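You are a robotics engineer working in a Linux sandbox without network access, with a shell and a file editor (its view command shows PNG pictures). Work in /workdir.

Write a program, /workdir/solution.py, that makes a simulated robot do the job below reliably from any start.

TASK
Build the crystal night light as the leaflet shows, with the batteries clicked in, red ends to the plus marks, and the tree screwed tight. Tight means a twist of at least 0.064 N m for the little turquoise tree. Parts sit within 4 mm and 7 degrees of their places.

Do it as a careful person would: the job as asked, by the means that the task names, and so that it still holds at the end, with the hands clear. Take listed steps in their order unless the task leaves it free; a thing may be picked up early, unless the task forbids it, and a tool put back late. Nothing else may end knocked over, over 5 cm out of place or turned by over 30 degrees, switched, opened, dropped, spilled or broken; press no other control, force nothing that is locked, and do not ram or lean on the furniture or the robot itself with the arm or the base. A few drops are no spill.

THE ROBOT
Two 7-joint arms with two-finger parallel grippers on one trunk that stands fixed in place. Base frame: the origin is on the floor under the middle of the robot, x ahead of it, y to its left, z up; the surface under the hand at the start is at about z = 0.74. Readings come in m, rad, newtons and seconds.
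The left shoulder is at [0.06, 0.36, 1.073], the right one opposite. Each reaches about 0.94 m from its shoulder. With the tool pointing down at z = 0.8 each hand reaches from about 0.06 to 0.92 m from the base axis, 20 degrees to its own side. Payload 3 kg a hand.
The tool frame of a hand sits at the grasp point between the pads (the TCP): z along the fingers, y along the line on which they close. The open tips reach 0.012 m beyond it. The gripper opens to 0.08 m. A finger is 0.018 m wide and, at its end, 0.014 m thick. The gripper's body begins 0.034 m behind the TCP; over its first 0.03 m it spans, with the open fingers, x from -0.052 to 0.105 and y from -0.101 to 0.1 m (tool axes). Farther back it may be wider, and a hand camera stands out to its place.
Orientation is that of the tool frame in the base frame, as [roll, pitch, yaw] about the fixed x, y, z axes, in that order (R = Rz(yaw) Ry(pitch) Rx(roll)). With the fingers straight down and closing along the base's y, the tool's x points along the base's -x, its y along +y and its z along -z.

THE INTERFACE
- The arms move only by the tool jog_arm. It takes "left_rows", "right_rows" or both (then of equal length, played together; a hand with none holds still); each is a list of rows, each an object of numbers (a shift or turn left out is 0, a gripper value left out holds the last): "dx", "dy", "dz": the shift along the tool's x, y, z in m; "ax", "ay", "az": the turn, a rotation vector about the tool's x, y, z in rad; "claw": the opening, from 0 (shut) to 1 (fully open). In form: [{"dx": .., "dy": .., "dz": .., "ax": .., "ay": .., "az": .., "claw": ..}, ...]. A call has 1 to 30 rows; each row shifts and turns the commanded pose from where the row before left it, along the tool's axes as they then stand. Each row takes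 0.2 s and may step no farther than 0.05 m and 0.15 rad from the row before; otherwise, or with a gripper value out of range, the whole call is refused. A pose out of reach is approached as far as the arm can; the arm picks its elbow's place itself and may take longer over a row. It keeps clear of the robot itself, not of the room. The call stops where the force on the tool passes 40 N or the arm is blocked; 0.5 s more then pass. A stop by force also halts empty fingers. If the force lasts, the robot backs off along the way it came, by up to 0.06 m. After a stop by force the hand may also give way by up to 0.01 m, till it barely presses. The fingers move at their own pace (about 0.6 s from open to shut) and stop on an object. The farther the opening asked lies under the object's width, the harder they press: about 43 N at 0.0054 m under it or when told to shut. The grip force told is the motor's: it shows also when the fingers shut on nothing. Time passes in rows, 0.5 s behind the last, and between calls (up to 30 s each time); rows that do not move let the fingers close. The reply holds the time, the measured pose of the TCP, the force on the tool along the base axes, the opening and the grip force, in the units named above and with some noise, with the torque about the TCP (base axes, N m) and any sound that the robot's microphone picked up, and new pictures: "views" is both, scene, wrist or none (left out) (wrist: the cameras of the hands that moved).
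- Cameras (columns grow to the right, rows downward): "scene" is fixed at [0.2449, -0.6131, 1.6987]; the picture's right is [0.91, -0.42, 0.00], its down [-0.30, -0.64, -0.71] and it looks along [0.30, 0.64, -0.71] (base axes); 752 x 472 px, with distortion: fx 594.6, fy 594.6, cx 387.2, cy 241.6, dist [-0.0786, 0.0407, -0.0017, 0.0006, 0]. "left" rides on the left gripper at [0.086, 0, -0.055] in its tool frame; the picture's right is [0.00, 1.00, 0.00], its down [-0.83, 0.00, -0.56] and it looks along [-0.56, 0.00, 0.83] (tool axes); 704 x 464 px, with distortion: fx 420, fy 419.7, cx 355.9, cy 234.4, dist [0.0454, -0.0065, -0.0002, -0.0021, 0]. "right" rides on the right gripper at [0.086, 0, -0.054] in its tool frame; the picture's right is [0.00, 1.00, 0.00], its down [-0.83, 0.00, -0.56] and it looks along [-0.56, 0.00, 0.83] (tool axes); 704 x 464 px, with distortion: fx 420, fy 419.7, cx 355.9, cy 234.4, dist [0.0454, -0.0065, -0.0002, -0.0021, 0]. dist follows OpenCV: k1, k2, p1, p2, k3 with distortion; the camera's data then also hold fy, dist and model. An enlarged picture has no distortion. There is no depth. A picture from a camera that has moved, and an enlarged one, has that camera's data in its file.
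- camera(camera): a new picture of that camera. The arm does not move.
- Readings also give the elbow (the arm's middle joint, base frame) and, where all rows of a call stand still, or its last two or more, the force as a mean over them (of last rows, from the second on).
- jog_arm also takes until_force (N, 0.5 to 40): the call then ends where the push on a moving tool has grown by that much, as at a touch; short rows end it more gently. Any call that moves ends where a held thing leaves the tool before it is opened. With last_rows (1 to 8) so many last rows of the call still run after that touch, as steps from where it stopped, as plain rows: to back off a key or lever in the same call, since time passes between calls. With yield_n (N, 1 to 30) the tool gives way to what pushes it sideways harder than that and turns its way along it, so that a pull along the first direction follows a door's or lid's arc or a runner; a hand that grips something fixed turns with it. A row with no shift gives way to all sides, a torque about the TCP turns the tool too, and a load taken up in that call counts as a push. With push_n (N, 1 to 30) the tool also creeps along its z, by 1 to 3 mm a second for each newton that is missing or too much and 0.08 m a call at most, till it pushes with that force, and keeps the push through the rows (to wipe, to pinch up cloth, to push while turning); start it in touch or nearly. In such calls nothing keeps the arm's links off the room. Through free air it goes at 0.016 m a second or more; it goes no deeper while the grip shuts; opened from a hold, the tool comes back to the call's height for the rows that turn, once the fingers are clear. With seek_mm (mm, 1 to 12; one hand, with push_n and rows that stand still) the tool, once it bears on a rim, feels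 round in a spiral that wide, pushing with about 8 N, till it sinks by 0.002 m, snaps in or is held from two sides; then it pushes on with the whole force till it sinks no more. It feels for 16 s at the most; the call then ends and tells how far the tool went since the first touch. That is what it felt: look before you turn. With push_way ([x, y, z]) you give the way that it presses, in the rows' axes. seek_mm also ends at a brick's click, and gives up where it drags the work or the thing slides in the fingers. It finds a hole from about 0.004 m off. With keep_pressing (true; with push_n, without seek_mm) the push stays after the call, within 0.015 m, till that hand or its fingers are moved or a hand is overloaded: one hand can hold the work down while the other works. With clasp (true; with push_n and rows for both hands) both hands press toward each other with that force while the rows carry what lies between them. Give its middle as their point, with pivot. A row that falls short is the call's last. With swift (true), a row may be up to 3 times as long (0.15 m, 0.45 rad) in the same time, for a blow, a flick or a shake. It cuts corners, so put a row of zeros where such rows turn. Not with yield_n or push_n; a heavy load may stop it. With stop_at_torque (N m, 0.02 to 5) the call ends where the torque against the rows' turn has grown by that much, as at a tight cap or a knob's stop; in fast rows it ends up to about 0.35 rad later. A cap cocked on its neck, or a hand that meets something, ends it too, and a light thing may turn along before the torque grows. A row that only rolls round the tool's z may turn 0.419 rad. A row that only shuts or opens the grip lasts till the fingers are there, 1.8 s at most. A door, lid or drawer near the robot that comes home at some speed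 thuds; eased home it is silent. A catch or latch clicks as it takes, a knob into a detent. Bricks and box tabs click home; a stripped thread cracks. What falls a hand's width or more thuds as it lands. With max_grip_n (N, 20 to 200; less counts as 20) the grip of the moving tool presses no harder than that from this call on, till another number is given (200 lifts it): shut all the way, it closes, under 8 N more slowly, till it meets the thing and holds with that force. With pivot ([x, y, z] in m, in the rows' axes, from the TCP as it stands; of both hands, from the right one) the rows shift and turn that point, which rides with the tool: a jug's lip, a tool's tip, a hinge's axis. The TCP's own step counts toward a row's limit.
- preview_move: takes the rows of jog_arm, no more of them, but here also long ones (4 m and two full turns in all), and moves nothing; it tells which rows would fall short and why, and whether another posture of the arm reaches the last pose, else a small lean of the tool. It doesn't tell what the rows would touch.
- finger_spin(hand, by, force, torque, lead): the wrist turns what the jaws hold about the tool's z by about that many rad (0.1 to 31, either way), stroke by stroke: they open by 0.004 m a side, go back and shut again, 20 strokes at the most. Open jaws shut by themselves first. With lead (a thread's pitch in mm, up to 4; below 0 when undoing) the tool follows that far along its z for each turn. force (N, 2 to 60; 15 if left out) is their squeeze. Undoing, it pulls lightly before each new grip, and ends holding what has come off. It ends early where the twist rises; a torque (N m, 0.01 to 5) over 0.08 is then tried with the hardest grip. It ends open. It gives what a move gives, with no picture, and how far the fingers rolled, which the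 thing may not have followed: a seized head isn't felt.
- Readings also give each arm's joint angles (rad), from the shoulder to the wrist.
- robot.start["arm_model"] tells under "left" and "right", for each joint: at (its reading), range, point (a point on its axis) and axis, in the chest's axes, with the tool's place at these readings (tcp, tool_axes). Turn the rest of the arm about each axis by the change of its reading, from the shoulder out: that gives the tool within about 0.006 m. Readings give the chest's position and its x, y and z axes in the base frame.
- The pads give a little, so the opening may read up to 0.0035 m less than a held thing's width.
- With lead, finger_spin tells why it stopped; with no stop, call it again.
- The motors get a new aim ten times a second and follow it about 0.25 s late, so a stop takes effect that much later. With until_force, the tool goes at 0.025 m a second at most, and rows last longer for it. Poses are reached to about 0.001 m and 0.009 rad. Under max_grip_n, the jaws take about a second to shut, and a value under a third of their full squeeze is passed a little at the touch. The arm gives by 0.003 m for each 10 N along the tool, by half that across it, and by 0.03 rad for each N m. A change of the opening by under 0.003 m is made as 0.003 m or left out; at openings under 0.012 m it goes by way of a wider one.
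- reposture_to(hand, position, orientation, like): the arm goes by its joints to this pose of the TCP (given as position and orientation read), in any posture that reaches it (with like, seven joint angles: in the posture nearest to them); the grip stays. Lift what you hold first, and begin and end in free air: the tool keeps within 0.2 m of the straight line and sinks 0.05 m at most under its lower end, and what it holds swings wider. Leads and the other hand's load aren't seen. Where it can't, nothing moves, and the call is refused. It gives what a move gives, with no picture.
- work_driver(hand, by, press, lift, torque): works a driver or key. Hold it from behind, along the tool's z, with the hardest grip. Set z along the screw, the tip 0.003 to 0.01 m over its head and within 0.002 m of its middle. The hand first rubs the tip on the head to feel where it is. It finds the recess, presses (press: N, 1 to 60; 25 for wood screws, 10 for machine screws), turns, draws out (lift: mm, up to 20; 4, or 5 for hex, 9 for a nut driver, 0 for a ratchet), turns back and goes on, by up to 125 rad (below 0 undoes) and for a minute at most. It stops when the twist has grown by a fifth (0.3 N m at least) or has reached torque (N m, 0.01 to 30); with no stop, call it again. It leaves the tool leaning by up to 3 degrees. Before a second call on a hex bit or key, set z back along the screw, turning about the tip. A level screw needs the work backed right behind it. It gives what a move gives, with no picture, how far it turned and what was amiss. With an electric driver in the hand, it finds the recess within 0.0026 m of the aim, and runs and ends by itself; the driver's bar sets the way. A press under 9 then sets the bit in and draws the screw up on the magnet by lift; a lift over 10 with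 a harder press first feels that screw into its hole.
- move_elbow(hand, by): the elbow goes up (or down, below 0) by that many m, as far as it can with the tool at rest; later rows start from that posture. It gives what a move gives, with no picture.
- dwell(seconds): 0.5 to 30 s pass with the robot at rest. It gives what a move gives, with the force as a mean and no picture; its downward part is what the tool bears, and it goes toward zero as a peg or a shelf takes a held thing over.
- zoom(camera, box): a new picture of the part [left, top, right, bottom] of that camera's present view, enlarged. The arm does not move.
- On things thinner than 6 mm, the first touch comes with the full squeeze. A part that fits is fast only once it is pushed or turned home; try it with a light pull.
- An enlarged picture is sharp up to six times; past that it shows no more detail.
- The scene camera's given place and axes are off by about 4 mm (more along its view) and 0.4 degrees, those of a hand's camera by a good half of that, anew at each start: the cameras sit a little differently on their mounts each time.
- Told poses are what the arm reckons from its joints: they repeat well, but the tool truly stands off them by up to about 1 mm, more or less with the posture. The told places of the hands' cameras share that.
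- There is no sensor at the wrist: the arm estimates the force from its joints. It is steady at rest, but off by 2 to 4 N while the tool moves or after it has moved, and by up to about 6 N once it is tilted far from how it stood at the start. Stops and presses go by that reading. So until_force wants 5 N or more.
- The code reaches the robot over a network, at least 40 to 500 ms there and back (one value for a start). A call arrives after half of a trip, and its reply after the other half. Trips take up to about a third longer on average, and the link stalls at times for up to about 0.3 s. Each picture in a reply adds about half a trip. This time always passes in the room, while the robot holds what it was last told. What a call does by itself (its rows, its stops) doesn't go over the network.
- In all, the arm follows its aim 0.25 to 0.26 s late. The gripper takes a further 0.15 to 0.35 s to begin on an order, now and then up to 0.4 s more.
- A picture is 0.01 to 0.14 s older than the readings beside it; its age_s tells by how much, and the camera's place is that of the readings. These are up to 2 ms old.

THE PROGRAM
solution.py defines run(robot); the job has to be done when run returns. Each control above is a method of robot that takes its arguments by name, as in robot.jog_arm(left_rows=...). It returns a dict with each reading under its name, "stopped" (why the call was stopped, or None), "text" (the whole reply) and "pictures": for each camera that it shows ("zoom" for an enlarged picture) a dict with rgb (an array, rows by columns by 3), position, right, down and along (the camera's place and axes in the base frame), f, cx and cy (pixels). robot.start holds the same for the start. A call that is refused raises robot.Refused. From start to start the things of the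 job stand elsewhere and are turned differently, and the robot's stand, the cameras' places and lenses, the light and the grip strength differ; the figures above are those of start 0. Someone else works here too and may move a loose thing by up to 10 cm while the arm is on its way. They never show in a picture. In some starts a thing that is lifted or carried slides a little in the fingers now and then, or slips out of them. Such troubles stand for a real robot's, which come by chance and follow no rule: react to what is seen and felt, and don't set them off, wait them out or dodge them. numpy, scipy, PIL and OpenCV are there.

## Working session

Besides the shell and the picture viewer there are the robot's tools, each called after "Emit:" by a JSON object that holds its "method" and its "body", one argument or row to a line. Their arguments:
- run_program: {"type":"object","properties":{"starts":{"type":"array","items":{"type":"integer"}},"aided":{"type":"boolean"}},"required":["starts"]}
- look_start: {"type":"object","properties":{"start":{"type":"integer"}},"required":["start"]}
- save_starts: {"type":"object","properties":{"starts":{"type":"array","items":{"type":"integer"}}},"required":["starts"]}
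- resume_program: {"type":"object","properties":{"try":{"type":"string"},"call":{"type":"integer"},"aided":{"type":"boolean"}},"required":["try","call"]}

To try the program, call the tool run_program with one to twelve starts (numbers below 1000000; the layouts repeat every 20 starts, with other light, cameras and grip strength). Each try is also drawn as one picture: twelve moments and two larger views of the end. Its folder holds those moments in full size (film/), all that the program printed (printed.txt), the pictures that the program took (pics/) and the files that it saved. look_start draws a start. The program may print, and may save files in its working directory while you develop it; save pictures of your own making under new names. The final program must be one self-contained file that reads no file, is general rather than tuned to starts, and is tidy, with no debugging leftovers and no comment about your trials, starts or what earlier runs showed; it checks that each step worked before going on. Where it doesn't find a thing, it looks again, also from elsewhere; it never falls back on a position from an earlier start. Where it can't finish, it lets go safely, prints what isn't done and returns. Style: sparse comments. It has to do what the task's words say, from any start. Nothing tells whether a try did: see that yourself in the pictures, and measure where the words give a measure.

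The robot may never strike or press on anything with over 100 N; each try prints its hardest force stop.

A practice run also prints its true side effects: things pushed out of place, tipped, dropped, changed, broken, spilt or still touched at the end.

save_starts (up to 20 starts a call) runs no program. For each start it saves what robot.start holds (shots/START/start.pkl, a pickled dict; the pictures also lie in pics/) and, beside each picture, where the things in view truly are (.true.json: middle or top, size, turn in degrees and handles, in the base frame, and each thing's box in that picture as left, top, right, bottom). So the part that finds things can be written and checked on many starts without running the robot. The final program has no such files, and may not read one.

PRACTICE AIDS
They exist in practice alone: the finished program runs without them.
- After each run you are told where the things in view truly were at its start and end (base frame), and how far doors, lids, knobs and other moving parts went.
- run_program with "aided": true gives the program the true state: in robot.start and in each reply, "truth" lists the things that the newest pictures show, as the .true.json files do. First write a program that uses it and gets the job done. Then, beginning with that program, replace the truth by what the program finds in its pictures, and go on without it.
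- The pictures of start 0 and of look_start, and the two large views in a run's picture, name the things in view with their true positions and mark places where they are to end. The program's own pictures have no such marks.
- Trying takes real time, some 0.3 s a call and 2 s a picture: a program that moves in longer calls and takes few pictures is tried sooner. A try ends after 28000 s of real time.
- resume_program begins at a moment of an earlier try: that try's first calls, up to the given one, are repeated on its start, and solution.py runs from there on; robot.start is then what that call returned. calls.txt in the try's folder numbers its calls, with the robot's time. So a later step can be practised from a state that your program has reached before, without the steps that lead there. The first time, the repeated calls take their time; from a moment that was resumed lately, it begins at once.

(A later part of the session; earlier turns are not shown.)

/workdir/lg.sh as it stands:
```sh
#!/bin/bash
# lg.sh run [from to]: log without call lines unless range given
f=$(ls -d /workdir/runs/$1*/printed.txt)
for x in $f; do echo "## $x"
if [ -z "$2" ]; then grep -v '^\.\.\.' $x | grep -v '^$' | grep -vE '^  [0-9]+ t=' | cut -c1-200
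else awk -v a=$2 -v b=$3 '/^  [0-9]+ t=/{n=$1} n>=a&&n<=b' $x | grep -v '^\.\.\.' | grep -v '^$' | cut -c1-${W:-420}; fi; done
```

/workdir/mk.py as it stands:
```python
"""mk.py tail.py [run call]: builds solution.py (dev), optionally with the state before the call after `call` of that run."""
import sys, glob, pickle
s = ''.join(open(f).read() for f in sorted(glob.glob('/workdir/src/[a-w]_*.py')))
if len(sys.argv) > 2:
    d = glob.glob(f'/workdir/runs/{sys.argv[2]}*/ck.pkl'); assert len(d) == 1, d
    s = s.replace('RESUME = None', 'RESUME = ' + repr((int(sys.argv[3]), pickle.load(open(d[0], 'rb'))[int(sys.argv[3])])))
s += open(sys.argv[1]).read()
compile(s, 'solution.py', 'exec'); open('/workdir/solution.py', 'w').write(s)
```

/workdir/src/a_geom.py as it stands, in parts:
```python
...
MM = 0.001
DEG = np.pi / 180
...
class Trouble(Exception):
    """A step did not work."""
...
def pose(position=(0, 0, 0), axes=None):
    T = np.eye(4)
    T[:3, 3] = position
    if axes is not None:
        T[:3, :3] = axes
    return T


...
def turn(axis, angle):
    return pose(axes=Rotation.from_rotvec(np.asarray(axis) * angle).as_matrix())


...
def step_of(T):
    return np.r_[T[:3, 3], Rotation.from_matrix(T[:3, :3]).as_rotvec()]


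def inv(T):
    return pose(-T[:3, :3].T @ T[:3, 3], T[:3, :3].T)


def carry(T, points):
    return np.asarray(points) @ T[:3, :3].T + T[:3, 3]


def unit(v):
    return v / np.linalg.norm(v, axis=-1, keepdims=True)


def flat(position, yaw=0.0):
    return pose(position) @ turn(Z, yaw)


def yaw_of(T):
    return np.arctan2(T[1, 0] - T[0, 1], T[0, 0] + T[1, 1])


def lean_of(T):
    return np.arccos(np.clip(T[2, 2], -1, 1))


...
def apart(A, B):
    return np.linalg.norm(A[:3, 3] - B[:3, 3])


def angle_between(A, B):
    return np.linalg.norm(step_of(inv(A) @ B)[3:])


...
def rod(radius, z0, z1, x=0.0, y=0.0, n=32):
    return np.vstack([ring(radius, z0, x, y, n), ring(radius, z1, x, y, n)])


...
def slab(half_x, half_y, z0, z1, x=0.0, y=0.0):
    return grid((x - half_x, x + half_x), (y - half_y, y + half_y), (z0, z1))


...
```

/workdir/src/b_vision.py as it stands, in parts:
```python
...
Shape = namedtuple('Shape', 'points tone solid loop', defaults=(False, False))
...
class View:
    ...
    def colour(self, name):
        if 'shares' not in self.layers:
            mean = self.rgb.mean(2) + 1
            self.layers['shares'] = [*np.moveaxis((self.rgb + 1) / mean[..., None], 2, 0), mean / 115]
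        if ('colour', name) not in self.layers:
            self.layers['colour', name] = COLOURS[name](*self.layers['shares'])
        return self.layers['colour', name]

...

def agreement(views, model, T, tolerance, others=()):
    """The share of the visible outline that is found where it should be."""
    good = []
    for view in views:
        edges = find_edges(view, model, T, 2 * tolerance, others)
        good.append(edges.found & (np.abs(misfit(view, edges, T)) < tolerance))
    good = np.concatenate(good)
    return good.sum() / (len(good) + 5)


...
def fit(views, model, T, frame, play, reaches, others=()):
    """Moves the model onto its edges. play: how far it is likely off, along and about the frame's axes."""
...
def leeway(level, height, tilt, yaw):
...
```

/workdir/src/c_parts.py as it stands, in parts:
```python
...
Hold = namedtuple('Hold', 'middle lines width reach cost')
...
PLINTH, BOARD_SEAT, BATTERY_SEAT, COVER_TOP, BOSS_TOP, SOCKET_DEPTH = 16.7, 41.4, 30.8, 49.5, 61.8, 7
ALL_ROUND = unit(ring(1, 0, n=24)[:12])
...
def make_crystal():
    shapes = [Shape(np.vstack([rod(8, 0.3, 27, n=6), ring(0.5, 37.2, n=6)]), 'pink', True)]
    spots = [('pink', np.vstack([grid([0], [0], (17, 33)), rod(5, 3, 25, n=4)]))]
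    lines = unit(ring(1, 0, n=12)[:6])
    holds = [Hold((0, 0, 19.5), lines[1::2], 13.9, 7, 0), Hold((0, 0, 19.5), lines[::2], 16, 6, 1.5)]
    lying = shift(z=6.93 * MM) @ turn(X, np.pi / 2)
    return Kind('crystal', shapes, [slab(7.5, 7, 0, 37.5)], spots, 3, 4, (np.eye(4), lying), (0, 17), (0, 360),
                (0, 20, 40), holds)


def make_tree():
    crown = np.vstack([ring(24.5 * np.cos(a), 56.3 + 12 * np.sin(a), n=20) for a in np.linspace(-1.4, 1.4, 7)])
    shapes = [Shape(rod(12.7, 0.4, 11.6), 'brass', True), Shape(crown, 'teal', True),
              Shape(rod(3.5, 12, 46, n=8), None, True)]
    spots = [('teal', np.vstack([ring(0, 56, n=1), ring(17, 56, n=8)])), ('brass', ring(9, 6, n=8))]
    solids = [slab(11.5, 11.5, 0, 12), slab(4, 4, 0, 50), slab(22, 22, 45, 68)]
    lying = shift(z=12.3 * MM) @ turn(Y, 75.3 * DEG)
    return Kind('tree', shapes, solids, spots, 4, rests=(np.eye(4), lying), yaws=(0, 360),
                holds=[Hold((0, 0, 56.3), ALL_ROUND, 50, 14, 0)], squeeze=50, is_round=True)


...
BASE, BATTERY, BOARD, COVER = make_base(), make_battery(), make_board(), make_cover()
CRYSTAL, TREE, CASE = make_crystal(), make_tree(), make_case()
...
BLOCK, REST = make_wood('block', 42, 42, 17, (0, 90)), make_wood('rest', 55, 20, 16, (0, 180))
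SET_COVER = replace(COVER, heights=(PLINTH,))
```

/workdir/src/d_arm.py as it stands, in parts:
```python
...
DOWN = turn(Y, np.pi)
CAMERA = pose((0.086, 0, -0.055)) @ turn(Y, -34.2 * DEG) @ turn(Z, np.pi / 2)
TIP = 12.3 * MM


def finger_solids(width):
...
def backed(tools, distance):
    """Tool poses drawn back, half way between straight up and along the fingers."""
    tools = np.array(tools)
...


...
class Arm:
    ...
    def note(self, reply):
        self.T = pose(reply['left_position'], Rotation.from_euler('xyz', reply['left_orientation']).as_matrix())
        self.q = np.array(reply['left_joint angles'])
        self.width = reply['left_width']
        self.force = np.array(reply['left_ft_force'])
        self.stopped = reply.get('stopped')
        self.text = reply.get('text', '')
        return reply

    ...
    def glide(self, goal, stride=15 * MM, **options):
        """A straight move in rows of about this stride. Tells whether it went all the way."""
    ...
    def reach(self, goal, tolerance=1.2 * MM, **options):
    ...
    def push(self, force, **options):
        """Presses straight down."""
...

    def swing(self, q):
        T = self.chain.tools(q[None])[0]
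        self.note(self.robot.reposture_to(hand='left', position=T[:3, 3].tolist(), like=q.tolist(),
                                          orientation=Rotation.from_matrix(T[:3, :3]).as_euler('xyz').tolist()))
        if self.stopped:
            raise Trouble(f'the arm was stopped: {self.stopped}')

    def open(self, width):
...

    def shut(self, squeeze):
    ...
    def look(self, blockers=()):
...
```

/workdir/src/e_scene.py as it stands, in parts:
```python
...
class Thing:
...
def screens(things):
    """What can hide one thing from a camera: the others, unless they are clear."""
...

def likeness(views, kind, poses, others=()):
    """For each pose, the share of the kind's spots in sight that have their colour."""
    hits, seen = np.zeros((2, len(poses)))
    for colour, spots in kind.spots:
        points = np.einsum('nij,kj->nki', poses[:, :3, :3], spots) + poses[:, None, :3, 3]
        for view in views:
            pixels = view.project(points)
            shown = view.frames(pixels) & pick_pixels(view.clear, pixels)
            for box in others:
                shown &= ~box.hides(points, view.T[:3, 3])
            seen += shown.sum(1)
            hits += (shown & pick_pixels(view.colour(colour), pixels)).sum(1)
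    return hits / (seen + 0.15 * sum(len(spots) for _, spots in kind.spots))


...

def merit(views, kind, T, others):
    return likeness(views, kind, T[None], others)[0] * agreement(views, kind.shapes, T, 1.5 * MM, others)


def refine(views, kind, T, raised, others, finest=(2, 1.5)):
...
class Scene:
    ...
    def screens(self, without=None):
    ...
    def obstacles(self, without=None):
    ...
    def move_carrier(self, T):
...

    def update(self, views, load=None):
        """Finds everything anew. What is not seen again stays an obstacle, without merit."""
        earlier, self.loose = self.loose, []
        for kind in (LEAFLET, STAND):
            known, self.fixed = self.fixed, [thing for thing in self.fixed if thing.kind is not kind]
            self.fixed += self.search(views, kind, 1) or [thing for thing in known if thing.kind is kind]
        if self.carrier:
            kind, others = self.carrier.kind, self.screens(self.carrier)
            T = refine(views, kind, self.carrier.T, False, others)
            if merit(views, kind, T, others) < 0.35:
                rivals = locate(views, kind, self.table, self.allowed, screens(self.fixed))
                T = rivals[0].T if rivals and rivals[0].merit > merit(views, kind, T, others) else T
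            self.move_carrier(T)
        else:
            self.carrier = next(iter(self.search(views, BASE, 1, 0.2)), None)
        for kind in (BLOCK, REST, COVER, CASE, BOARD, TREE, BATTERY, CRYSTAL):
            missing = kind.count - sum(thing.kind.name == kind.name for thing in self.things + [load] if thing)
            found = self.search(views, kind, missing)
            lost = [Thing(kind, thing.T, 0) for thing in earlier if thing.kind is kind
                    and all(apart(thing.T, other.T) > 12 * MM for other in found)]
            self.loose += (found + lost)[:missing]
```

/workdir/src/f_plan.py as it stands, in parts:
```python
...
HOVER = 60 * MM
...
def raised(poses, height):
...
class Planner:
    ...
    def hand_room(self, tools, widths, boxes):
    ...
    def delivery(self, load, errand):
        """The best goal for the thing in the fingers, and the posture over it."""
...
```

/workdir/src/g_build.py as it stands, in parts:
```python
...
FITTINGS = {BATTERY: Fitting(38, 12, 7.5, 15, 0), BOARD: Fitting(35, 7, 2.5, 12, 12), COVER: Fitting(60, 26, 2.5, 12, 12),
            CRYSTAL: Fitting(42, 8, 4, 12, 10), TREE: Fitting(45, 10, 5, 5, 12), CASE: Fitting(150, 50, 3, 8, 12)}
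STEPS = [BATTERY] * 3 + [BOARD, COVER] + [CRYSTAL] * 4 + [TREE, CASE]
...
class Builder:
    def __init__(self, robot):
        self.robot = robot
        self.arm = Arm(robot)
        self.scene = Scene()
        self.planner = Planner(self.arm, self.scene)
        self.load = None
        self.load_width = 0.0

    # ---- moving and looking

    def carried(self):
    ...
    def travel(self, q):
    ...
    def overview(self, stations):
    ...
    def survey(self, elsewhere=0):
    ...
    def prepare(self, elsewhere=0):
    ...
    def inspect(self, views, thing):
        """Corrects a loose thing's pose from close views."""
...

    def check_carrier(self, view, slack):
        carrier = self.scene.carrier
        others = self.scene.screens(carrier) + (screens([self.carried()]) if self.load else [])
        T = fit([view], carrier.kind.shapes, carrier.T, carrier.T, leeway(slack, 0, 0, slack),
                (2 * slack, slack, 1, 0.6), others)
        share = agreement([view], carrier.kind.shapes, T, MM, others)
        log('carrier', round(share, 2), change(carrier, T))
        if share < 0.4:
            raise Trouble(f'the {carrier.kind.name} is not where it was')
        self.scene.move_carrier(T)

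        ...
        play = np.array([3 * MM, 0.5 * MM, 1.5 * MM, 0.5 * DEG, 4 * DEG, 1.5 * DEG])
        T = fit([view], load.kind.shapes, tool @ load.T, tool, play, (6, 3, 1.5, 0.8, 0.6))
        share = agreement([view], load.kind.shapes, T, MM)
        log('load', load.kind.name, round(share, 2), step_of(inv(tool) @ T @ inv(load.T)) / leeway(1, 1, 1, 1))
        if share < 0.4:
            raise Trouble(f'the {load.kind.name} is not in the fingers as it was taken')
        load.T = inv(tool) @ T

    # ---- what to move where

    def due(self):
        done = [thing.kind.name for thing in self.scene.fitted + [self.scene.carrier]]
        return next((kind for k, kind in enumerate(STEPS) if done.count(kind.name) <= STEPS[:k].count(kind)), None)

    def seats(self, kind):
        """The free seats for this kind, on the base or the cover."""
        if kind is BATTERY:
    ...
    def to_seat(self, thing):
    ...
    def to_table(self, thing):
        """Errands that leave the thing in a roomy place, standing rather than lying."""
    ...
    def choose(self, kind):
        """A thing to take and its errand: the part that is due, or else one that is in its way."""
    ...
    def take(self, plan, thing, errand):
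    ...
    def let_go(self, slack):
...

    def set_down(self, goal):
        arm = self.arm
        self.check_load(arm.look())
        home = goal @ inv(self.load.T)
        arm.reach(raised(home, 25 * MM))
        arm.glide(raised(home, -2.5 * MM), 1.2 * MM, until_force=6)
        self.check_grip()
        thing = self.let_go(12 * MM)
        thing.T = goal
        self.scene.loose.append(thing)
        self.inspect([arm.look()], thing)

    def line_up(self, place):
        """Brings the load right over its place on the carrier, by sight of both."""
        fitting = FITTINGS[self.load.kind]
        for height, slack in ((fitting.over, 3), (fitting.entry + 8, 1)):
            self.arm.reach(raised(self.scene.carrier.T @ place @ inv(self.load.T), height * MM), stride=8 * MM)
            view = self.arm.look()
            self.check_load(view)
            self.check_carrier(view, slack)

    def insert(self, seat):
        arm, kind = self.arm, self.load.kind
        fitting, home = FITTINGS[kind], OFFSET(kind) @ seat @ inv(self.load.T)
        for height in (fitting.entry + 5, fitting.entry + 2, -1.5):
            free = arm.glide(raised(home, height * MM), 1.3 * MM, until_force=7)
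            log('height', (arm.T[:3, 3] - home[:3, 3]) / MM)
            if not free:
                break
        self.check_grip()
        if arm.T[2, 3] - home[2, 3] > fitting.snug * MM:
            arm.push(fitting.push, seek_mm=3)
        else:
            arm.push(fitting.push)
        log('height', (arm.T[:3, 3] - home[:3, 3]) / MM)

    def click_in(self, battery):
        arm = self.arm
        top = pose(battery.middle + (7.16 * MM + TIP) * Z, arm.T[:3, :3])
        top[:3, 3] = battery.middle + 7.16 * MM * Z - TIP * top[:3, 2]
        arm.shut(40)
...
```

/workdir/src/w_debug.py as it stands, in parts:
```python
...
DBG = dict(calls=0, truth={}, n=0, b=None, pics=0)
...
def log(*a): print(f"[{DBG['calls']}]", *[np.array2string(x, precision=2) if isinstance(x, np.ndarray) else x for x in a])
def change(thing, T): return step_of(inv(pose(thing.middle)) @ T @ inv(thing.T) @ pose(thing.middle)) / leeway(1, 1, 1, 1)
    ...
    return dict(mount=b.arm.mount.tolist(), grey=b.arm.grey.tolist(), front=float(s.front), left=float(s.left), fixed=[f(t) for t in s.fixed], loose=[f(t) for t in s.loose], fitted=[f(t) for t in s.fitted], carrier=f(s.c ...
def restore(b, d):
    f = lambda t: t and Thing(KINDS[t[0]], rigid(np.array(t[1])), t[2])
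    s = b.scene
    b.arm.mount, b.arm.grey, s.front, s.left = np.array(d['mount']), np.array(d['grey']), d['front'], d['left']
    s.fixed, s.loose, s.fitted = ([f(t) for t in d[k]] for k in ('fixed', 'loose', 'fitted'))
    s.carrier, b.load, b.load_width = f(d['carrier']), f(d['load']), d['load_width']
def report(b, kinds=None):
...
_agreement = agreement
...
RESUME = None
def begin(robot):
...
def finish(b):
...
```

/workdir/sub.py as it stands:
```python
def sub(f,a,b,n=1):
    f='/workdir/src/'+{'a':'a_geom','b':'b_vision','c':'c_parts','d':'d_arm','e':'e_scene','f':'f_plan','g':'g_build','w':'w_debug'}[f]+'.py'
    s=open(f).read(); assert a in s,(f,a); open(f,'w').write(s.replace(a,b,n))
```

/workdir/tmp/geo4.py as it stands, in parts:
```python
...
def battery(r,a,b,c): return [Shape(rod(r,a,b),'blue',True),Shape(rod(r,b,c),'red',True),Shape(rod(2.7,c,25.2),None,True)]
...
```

```bash
cd /workdir && cat > tmp/ed1.py <<'EOF'
import sys; sys.path.insert(0,'/workdir')
from sub import sub
sub('b','''def agreement(views, model, T, tolerance, others=()):
    """The share of the visible outline that is found where it should be."""''','''def agreement(views, model, T, tolerance, others=(), trust=0):
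    """The share of the visible outline that is found where it should be; trust, if none is visible."""''')
sub('b','return good.sum() / (len(good) + 5)','return (good.sum() + 5 * trust) / (len(good) + 5)')
sub('w','''def agreement(views, model, T, tolerance, others=()):
    a = _agreement(views, model, T, tolerance, others)
    if len(views) <= 2:''','''def agreement(views, model, T, tolerance, others=(), trust=0):
    a = _agreement(views, model, T, tolerance, others, trust)
    if len(views) <= 2:''')
sub('e','''def likeness(views, kind, poses, others=()):
    """For each pose, the share of the kind's spots in sight that have their colour."""''','''def likeness(views, kind, poses, others=(), trust=0):
    """For each pose, the share of the kind's spots in sight that have their colour."""''')
sub('e','''    return hits / (seen + 0.15 * sum(len(spots) for _, spots in kind.spots))''','''    unseen = 0.15 * sum(len(spots) for _, spots in kind.spots)
    return (hits + trust * unseen) / (seen + unseen)''')
sub('e','''def merit(views, kind, T, others):
    return likeness(views, kind, T[None], others)[0] * agreement(views, kind.shapes, T, 1.5 * MM, others)''','''def merit(views, kind, T, others, trust=0):
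    return likeness(views, kind, T[None], others, trust)[0] * agreement(views, kind.shapes, T, 1.5 * MM, others, trust)''')
sub('e','''    def update(self, views, load=None):''','''    def gone(self, views, thing):
        """Whether the views show that the thing is no longer in its place."""
        others = self.screens(thing)
        T = refine(views, thing.kind, thing.T, False, others)
        m = merit(views, thing.kind, T, others, trust=1)
        DBG.setdefault('gone', []).append(f'{thing.kind.name[:3]} {m:.2f}/{apart(T, thing.T) / MM:.0f}')
        return apart(T, thing.T) > 4 * MM or m < 0.22

    def update(self, views, load=None):''')
sub('e','''        for kind in (BLOCK, REST, COVER, CASE, BOARD, TREE, BATTERY, CRYSTAL):''','''        self.fitted = [thing for thing in self.fitted if thing.kind is not CRYSTAL or not self.gone(views, thing)]
        for kind in (BLOCK, REST, COVER, CASE, BOARD, TREE, BATTERY, CRYSTAL):''')
sub('c','''(np.eye(4), lying), (0, 17), (0, 360),''','''(np.eye(4), lying), (0, 17, 63), (0, 360),''')
sub('c','''rests=(np.eye(4), lying), yaws=(0, 360),
''','''rests=(np.eye(4), lying), heights=(0, 66, 82), yaws=(0, 360),
''')
sub('d','''    def swing(self, q):''','''    def spin(self, angle):
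        """Screws what the fingers hold in or out. Tells how far they rolled."""
        reply = self.robot.finger_spin(hand='left', by=float(angle), force=20.0, torque=TWIST, lead=float(np.sign(angle)))
        return self.note(reply)['fingers rolled']

    def swing(self, q):''')
sub('d','TIP = 12.3 * MM\n','TIP = 12.3 * MM\nTWIST = 0.09\n')
sub('d','''        self.text = reply.get('text', '')
''','')
s=open('/workdir/src/g_build.py').read()
a=s.index('    def check_carrier('); b=s.index('    # ---- what to move where')
s=s[:a]+'''    def glance(self):
        """Looks whether everything is still in its place, and surveys the table if not."""
        scene = self.scene
        views = self.overview([(0.2, 0.34, 0.46, 14)])
        things = [scene.carrier] + scene.loose + [thing for thing in scene.fitted if thing.kind is CRYSTAL]
        DBG['gone'] = []
        changed = not views or any([thing.merit and scene.gone(views, thing) for thing in things])
        log('glance', changed, *[g for g in DBG['gone'] if changed or float(g[4:8]) < 0.45 or int(g[9:]) > 2])
        if changed:
            self.survey()

    def check_carrier(self, view, slack, least):
        carrier = self.scene.carrier
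        others = self.scene.screens(carrier) + (screens([self.carried()]) if self.load else [])
        T = fit([view], carrier.kind.shapes, carrier.T, carrier.T, leeway(slack, 0, 0, slack),
                (2 * slack, slack, 1, 0.6), others)
        share = agreement([view], carrier.kind.shapes, T, MM, others)
        log('carrier', round(share, 2), change(carrier, T))
        if share < least:
            raise Trouble(f'the {carrier.kind.name} is not where it was')
        self.scene.move_carrier(T)

    def check_grip(self):
        if self.load and self.arm.width < self.load_width - 6 * MM:
            name, self.load = self.load.kind.name, None
            raise Trouble(f'the {name} slipped out of the fingers')

    def measure_load(self, view):
        """Measures how the thing lies in the fingers, also after a slide. Tells whether it is seen there."""
        self.check_grip()
        load, tool = self.load, self.arm.T
        play = np.array([3 * MM, 0.5 * MM, 1.5 * MM, 0.5 * DEG, 4 * DEG, 1.5 * DEG])
        best, share = None, 0
        for sag, swing in product((0, 6 * MM, 12 * MM), np.array((0, -12, 12, -26, 26)) * DEG):
            start = raised(tool @ turn(Y, swing) @ load.T, -sag)
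            T = fit([view], load.kind.shapes, start, tool, play, (6, 3, 1.5, 0.8, 0.6))
            found = agreement([view], load.kind.shapes, T, MM)
            if found > share + 0.05:
                best, share = T, found
            if share > 0.75:
                break
        log('load', load.kind.name, round(share, 2), step_of(inv(tool) @ (tool @ load.T if best is None else best) @ inv(load.T)) / leeway(1, 1, 1, 1), (sag, swing) if sag or swing else '')
        if share > 0.4:
            load.T = inv(tool) @ best
        return share > 0.4

    def check_load(self, view):
        if not self.measure_load(view):
            raise Trouble(f'the {self.load.kind.name} is not in the fingers as it was taken')

'''+s[b:]
a=s.index('    def set_down(')
s=s[:a]+'''    def set_down(self, goal):
        arm = self.arm
        self.measure_load(arm.look())
        home = goal @ inv(self.load.T)
        arm.reach(raised(home, 30 * MM), 3 * MM, stride=5 * MM, until_force=12)
        arm.glide(raised(home, -3 * MM), 1.2 * MM, until_force=6)
        self.check_grip()
        thing = self.let_go(12 * MM)
        thing.T = goal
        self.scene.loose.append(thing)
        self.inspect([arm.look()], thing)

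    def line_up(self, place):
        """Brings the load right over its place on the carrier, by sight of both. Tells the tool's pose there."""
        arm, scene, fitting = self.arm, self.scene, FITTINGS[self.load.kind]
        for height, slack, least in ((fitting.over, 3, 0.4), (fitting.entry + 8, 1, 0.2)):
            arm.reach(raised(scene.carrier.T @ place @ inv(self.load.T), height * MM), stride=8 * MM)
            view = arm.look()
            self.check_load(view)
            self.check_carrier(view, slack, least)
            home = scene.carrier.T @ place @ inv(self.load.T)
            if self.planner.hand_room(home[None], arm.width, scene.obstacles())[0] < -2 * MM:
                raise Trouble(f'the {self.load.kind.name} lies badly in the fingers')
        return home

    def insert(self, home):
        """Lowers the load by feel and presses it home. Tells whether it went in."""
        arm, fitting = self.arm, FITTINGS[self.load.kind]
        for height in (fitting.entry + 5, fitting.entry + 2, -1.5):
            if not arm.glide(raised(home, height * MM), 1.3 * MM, until_force=7):
                break
        log('height', (arm.T[:3, 3] - home[:3, 3]) / MM)
        self.check_grip()
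        if arm.T[2, 3] - home[2, 3] > (fitting.entry + 4) * MM:
            return False
        if arm.T[2, 3] - home[2, 3] > fitting.snug * MM:
            arm.push(fitting.push, seek_mm=3)
        else:
            arm.push(fitting.push)
        log('height', (arm.T[:3, 3] - home[:3, 3]) / MM)
        self.check_grip()
        return arm.T[2, 3] - home[2, 3] < fitting.snug * MM

    def click_in(self, battery):
        """Presses the battery down with shut fingers. Tells whether its top lies as low as it should."""
        arm, axis = self.arm, battery.T[:3, 2]
        axes = arm.T[:3, :3]
        way = unit(axes[:, 2] - axis * (axis @ axes[:, 2]))
        standoff = 7.16 * MM + np.abs(way @ axes) @ (9 * MM, 14 * MM, TIP)
        arm.shut(40)
        for offset in (0, -8 * MM, 8 * MM):
            top = pose(battery.middle + offset * axis - standoff * way, axes)
            arm.reach(raised(top, 15 * MM))
            arm.glide(top, 1.3 * MM, until_force=7)
            arm.push(30)
            proud = (top[:3, 3] - arm.T[:3, 3]) @ way
            log('top', proud / MM)
            arm.glide(raised(arm.T, 15 * MM), 4 * MM)
            if proud < 1.8 * MM:
                break
        arm.reach(raised(top, 50 * MM), 3 * MM)
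        arm.open(0.04)
        return proud < 1.8 * MM

    def screw_tight(self, seat):
        """Turns the tree until the twist rises at the end of its thread."""
        arm = self.arm
        upright = flat(carry(seat, (0, 0, 60.3 * MM)), yaw_of(arm.T @ DOWN)) @ DOWN
        log('upright', step_of(inv(arm.T) @ upright) / leeway(1, 1, 1, 1))
        if apart(arm.T, upright) > 2 * MM or angle_between(arm.T, upright) > 1.5 * DEG:
            arm.open(arm.width + 12 * MM)
            arm.reach(upright, stride=2 * MM, until_force=9)
        rolled = 0
        while rolled < 50:
            rolled += max(arm.spin(25), 1)
            if arm.stopped:
                break
        if rolled < 10 or 'twist' not in (arm.stopped or ''):
            arm.spin(-min(rolled + 7, 30))
            self.let_go(12 * MM)
            raise Trouble('the tree did not screw down')

    def install(self, seat):
        kind, scene = self.load.kind, self.scene
        place = inv(scene.carrier.T) @ seat
        if not any(self.insert(self.line_up(place)) for _ in range(3)):
            raise Trouble(f'the {kind.name} does not go in')
        seat = scene.carrier.T @ place
        if kind is TREE:
            self.screw_tight(seat)
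        thing = self.let_go(FITTINGS[kind].slack * MM)
        thing.T = seat
        scene.loose.append(thing)
        if kind is BATTERY and not self.click_in(thing):
            raise Trouble('the battery did not click in')
        view, others = self.arm.look(), scene.screens(thing)
        T = refine([view], kind, seat, False, others, (1.5, 0.8, 0.6))
        share = agreement([view], kind.shapes, T, MM, others)
        log('seated', kind.name, round(share, 2), change(thing, T))
        if share < 0.4 or apart(T, seat) > 4 * MM:
            raise Trouble(f'the {kind.name} is not in its place')
        scene.loose.remove(thing)
        if kind is COVER:
            thing, scene.carrier = scene.carrier, Thing(SET_COVER, T)
        scene.fitted.append(thing)

    def deliver(self, installing):
        """Installs the load if it is due and the hand fits there; else sets it on the table."""
        thing = self.carried()
        straight = thing.kind is not TREE or lean_of(self.load.T) > 165 * DEG
        way = installing and thing.kind is self.due() and straight and self.planner.delivery(self.load, self.to_seat(thing))
        if way:
            self.travel(way[1])
            return self.install(way[0])
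        for errand in self.to_table(thing):
            way = self.planner.delivery(self.load, errand)
            if way:
                self.travel(way[1])
                return self.set_down(way[0])
        raise Trouble(f'there is no place for the {thing.kind.name}')

    # ---- the whole job

    def back_off(self):
        """Draws the hand out of whatever it was doing."""
        arm = self.arm
        if self.load:
            arm.glide(raised(arm.T, FITTINGS[self.load.kind].over * MM), 6 * MM)
        elif arm.T[2, 3] < self.scene.table + 0.22:
            arm.glide(backed(arm.T, HOVER), 6 * MM)

    def build(self):
        setbacks, ready, unsure, tries = 0, False, False, 0
        for _ in range(80):
            try:
                if unsure:
                    self.back_off()
                if not ready:
                    self.prepare(setbacks)
                    report(self)
                elif unsure:
                    self.survey(setbacks)
                    report(self)
                ready, unsure = True, False
                if not self.due():
                    return
                if not self.load:
                    tries = 0
                    self.glance()
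                    self.take(*self.choose(self.due()))
                tries += 1
                self.deliver(tries < 3)
            except (Trouble, self.robot.Refused) as trouble:
                print('Setback:', trouble)
                setbacks, unsure = setbacks + 1, True
                if setbacks > MOST:
                    return
'''
s=s.replace('''        self.load_width = 0.0
''','''        self.load_width = 0.0
        self.ready = False
''',1).replace('setbacks, ready, unsure, tries = 0, False, False, 0','setbacks, unsure, tries = 0, False, 0').replace('if not ready:','if not self.ready:').replace('ready, unsure = True, False','self.ready, unsure = True, False')
open('/workdir/src/g_build.py','w').write(s)
sub('w','''def restore(b, d):
''','''MOST = 5
def restore(b, d):
    b.ready = d['carrier'] is not None
''')
EOF
python tmp/ed1.py && cat > tmp/x_all.py <<'EOF'

def run(robot):
    b = begin(robot)
    try:
        if not RESUME:
            b.robot.reposture_to(hand='right', position=[0.38, -0.48, 1.12], orientation=[np.pi, 0, np.pi])
        b.build()
        b.back_off()
        b.overview([(0.2, 0.34, 0.46, 14)])
        log('END due', b.due() and b.due().name); report(b, [k.name for k in STEPS] + ['base'])
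    except Exception:
        traceback.print_exc(file=__import__('sys').stdout)
    finish(b)
EOF
python mk.py tmp/x_all.py 012 323 && echo ok
```

```text
ok
```

Emit:
{"method": "resume_program", "body": {
  "try": "012_start12",
  "call": 323,
  "aided": true
}}

```text
start 12: the program ran to its end; ended at 664 s after 15 calls; force stops 0; side effects: none; picture: runs/014_start12/film.png
truly, at the start (base frame, m): weighted lamp base middle [0.503, 0.209, 0.764], turned -14.0 degrees; green lamp board middle [0.434, 0.375, 0.746], turned 174.0 degrees; lamp cover middle [0.565, 0.373, 0.775], turned -97.0 degrees; rose quartz crystal middle [0.486, -0.075, 0.759], turned -115.0 degrees; rose quartz crystal middle [0.704, 0.175, 0.759], turned 77.0 degrees; rose quartz crystal middle [0.499, 0.082, 0.759], turned -88.0 degrees; rose quartz crystal middle [0.481, -0.132, 0.759], turned 62.0 degrees; clear case middle [0.768, 0.422, 0.822], turned 44.0 degrees; blue battery middle [0.613, -0.09, 0.747], turned -153.0 degrees; blue battery middle [0.684, -0.091, 0.747], turned 7.0 degrees; blue battery middle [0.65, 0.258, 0.747], turned 143.0 degrees; little turquoise tree middle [0.669, 0.088, 0.761], turned -125.0 degrees; green sign middle [0.681, -0.265, 0.779], turned -90.0 degrees; stand shelf middle [0.612, -0.265, 0.758], turned -90.0 degrees; shelf rest middle [0.561, -0.265, 0.754], turned -90.0 degrees; stand shelf middle [0.534, -0.265, 0.758], turned -90.0 degrees
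truly, at the end (base frame, m): weighted lamp base middle [0.504, 0.21, 0.764], turned -14.0 degrees; lamp cover middle [0.504, 0.211, 0.793], turned -104.0 degrees; rose quartz crystal middle [0.543, 0.234, 0.818], turned -104.0 degrees; rose quartz crystal middle [0.48, 0.25, 0.818], turned 76.0 degrees; rose quartz crystal middle [0.528, 0.17, 0.818], turned -44.0 degrees; rose quartz crystal middle [0.464, 0.187, 0.818], turned 136.0 degrees; clear case middle [0.503, 0.21, 0.84], turned -14.0 degrees; little turquoise tree middle [0.503, 0.211, 0.855], turned 170.0 degrees; leaflet middle [0.87, 0.104, 0.873], turned -94.0 degrees; crystal block middle [0.606, 0.0, 0.748], turned -90.0 degrees; walnut stand base middle [0.583, -0.5, 0.749], turned -90.0 degrees; stepped side middle [0.583, -0.651, 0.85], turned -90.0 degrees; stand shelf middle [0.456, -0.265, 0.758], turned -90.0 degrees; battery rest middle [0.476, 0.025, 0.748], turned -90.0 degrees; stepped side middle [0.583, -0.699, 0.85], turned -90.0 degrees; stand shelf middle [0.534, -0.265, 0.758], turned -90.0 degrees
ver m=1.00 [503.3 210.2 792.2] yaw 76.1 lean 0.0 err [-0.7 -0.8 -0.8] yaw -104.0 tilt 0
     battery m=1.00 [503.3 210.2 770.8] yaw -13.9 lean 90.0 
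     battery m=1.00 [496.1 181.1 770.8] yaw -3.9 lean 90.0 
     battery m=1.00 [510.5 239.2 770.8] yaw -13.9 lean 90.0 
     board m=1.00 [503.3 210.2 787.3] yaw -13.9 lean 0.0 
     base m=0.54 [503.3 210.2 764. ] yaw -13.9 lean 0.0 err [-0.7  0.2  0. ] yaw -14.0 tilt 0
     crystal m=1.00 [527.3 170.3 814.9] yaw 106.1 lean 0.0 err [-0.7  0.3 -3.1] yaw -44.0 tilt 0
     crystal m=1.00 [543.1 234.2 814.9] yaw 46.1 lean 0.0 err [ 0.1  0.2 -3.1] yaw -104.0 tilt 0
     crystal m=1.00 [479.3 250.  814.9] yaw -13.9 lean 0.0 err [-0.7  0.  -3.1] yaw 76.0 tilt 0
     crystal m=1.00 [463.5 186.1 814.9] yaw 106.1 lean 0.0 err [-0.5 -0.9 -3.1] yaw 136.0 tilt 0
     tree m=1.00 [503.3 210.2 852.5] yaw 31.1 lean 0.0 err [ 0.3 -0.8 -2.5] yaw 170.0 tilt 0
     case m=1.00 [503.3 210.2 838.7] yaw -13.9 lean 0.0 err [ 0.3  0.2 -1.3] yaw -14.0 tilt 0



............................................................................................................................................................................................................................................................................................................................................................................................................................................................................................................................................................................................................................................................................................................................................................................................................................................................................................................................................................................................................................................................................................................................................................................................................................................................................................................................................................................................................................................................................................................................................................
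```

```bash
cd /workdir && ./lg.sh 014 324 340 | cut -c1-200 | head -30
```

```text
## /workdir/runs/014_start12/printed.txt
  324 t=634 rep 0  p=[ 659.2  289.  1082.2] F=[-0.1 -1.8 -0.5] w=23.8 g=23   
  325 t=636 rep 0  p=[ 504.6  209.4 1067.2] F=[ 1.5 -2.2 -3. ] w=23.8 g=24   
  326 t=637 jog 1 views=wrist p=[ 504.7  209.6 1066.4] F=[ 0.4 -1.6 -2.5] w=23.8 g=24   
[326] load case 0.9 [0.02 0.02 0.01 0.03 0.04 0.03] 
[326] carrier 0.73 [-1.47  0.33  0.    0.    0.    0.03]
  327 t=640 jog 12  p=[503.8 210.1 975.2] F=[ 1.1 -0.2 -1.2] w=23.8 g=24   
  328 t=641 jog 1 views=wrist p=[503.7 210.1 975.3] F=[ 1.2 -0.2 -1.3] w=23.8 g=24   
[328] load case 0.89 [-0.01  0.06  0.    0.03 -0.   -0.01] 
[328] carrier 0.34 [-0.01  0.75  0.    0.    0.    0.13]
  329 t=642 jog 3 until=7 p=[503.1 210.1 971.9] F=[ 0.2  0.5 -1.5] w=23.8 g=24   
  330 t=644 jog 3 until=7 p=[502.9 210.5 968.8] F=[ 0.1 -1.4 -2. ] w=23.8 g=24   
  331 t=650 jog 30 until=7 p=[504.2 210.1 918. ] F=[-0.2 -0.4 -1.7] w=23.8 g=24  row 30: touch 
[331] height [ 0.88 -0.38  1.34]
  332 t=653 jog 12 push_=8 p=[503.9 210.3 918. ] F=[ 1.1 -0.3  5. ] w=23.8 g=24   
[332] height [ 0.58 -0.18  1.34]
  333 t=655 jog 2  p=[503.4 210.6 918. ] F=[ 0.6 -1.1  2.3] w=35.8 g=0   
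  334 t=657 jog 6  p=[503.9 210.3 935.7] F=[0.3 0.7 0.7] w=35.8 g=0   
  335 t=658 jog 3  p=[503.  210.9 977.9] F=[ 1.5 -0.7  0.9] w=35.8 g=0   
  336 t=659 jog 1 views=wrist p=[502.9 210.9 977.6] F=[ 1.4 -0.8  0.9] w=35.8 g=0   
[336] seated case 0.7 [ 0.33 -0.55  0.    0.    0.   -0.35]
  337 t=662 rep 0  p=[ 633.   195.1 1118.6] F=[ 1.3 -0.4  1.3] w=35.8 g=0   
  338 t=664 jog 1 views=wrist p=[ 632.9  195.1 1118.5] F=[ 1.5 -0.4  1.3] w=35.8 g=0   
[338] END due None
     cover m=1.00 [503.3 210.2 792.2] yaw 76.1 lean 0.0 err [-0.7 -0.8 -0.8] yaw -104.0 tilt 0
     battery m=1.00 [503.3 210.2 770.8] yaw -13.9 lean 90.0 
     battery m=1.00 [496.1 181.1 770.8] yaw -3.9 lean 90.0 
     battery m=1.00 [510.5 239.2 770.8] yaw -13.9 lean 90.0 
     board m=1.00 [503.3 210.2 787.3] yaw -13.9 lean 0.0 
     base m=0.54 [503.3 210.2 764. ] yaw -13.9 lean 0.0 err [-0.7  0.2  0. ] yaw -14.0 tilt 0
```

View /workdir/runs/014_start12/film.png

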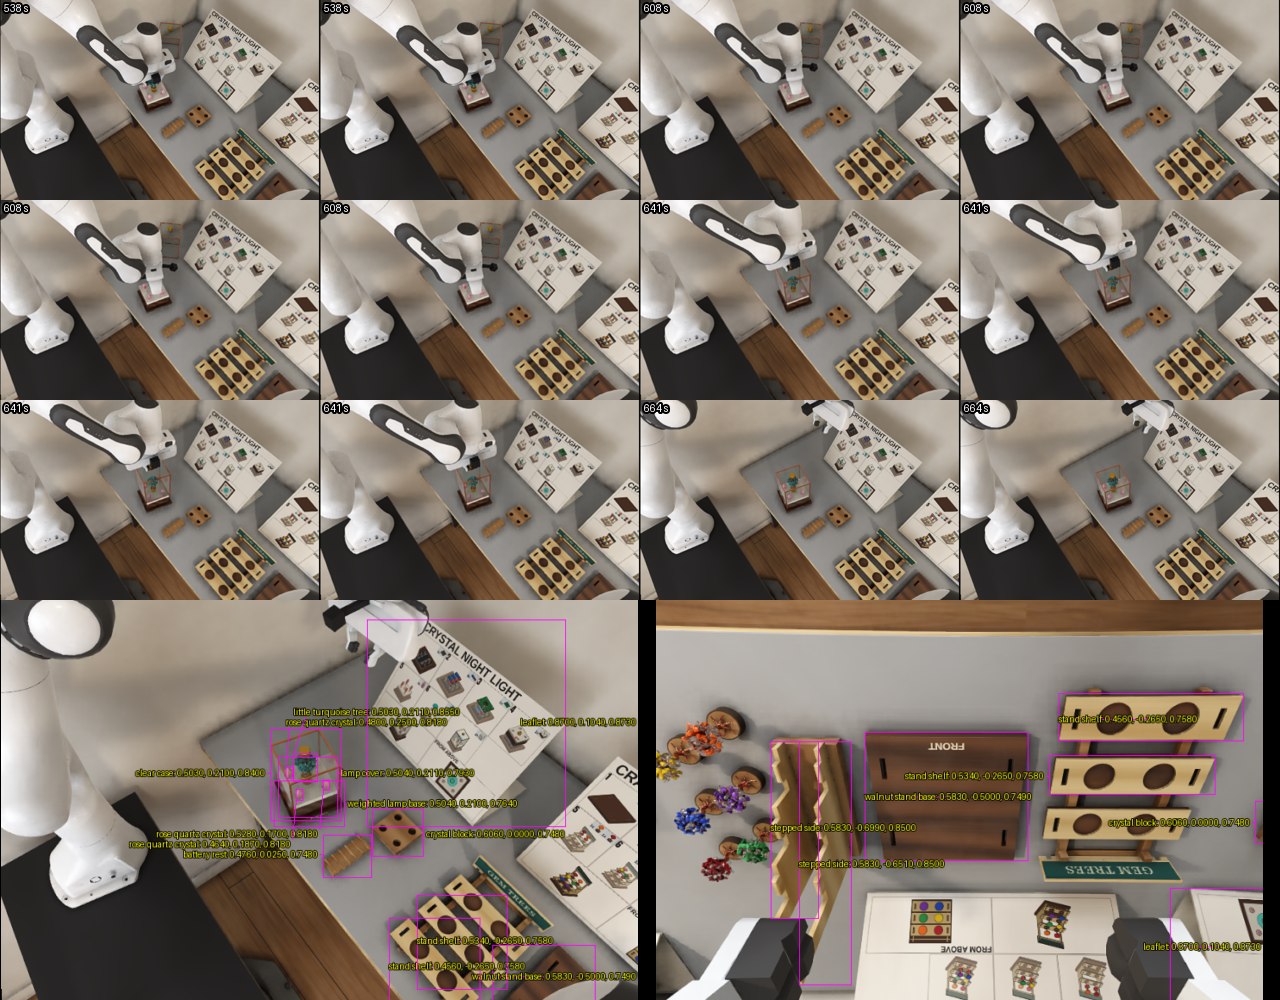

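```bash
cd /workdir && cat > tmp/ed2.py <<'EOF'
import sys; sys.path.insert(0,'/workdir')
from sub import sub
sub('c','= 16.7, 41.4, 30.8, 49.5, 61.8, 7','= 18, 41.6, 30.9, 49, 61.4, 8')
sub('c',"Shape(slab(65.3, 65.3, 0.7, PLINTH), 'wood')","Shape(slab(65.3, 65.3, 0.7, 16.7), 'wood')")
sub('c',"slab(48.2, 48.2, PLINTH, 19.5)","slab(48.2, 48.2, 16.7, 19.5)")
sub('c',"slab(53.9, 53.9, 37.6, COVER_TOP)","slab(53.9, 53.9, 37.1, COVER_TOP)")
sub('c',"rod(3, BOSS_TOP, 71, n=8)","rod(3, BOSS_TOP, 70.5, n=8)")
sub('c',"slab(2.5, 2.5, 0, 71)","slab(2.5, 2.5, 0, 70.5)")
sub('c',"Hold((0, 0, 56), ALL_ROUND, 23.8, 5.3, 0)","Hold((0, 0, 55.5), ALL_ROUND, 23.8, 5.3, 0)")
sub('w',"'.' * 1500","'.' * 3000")
EOF
python tmp/ed2.py && python mk.py tmp/x_all.py
```

```text
(no output)
```

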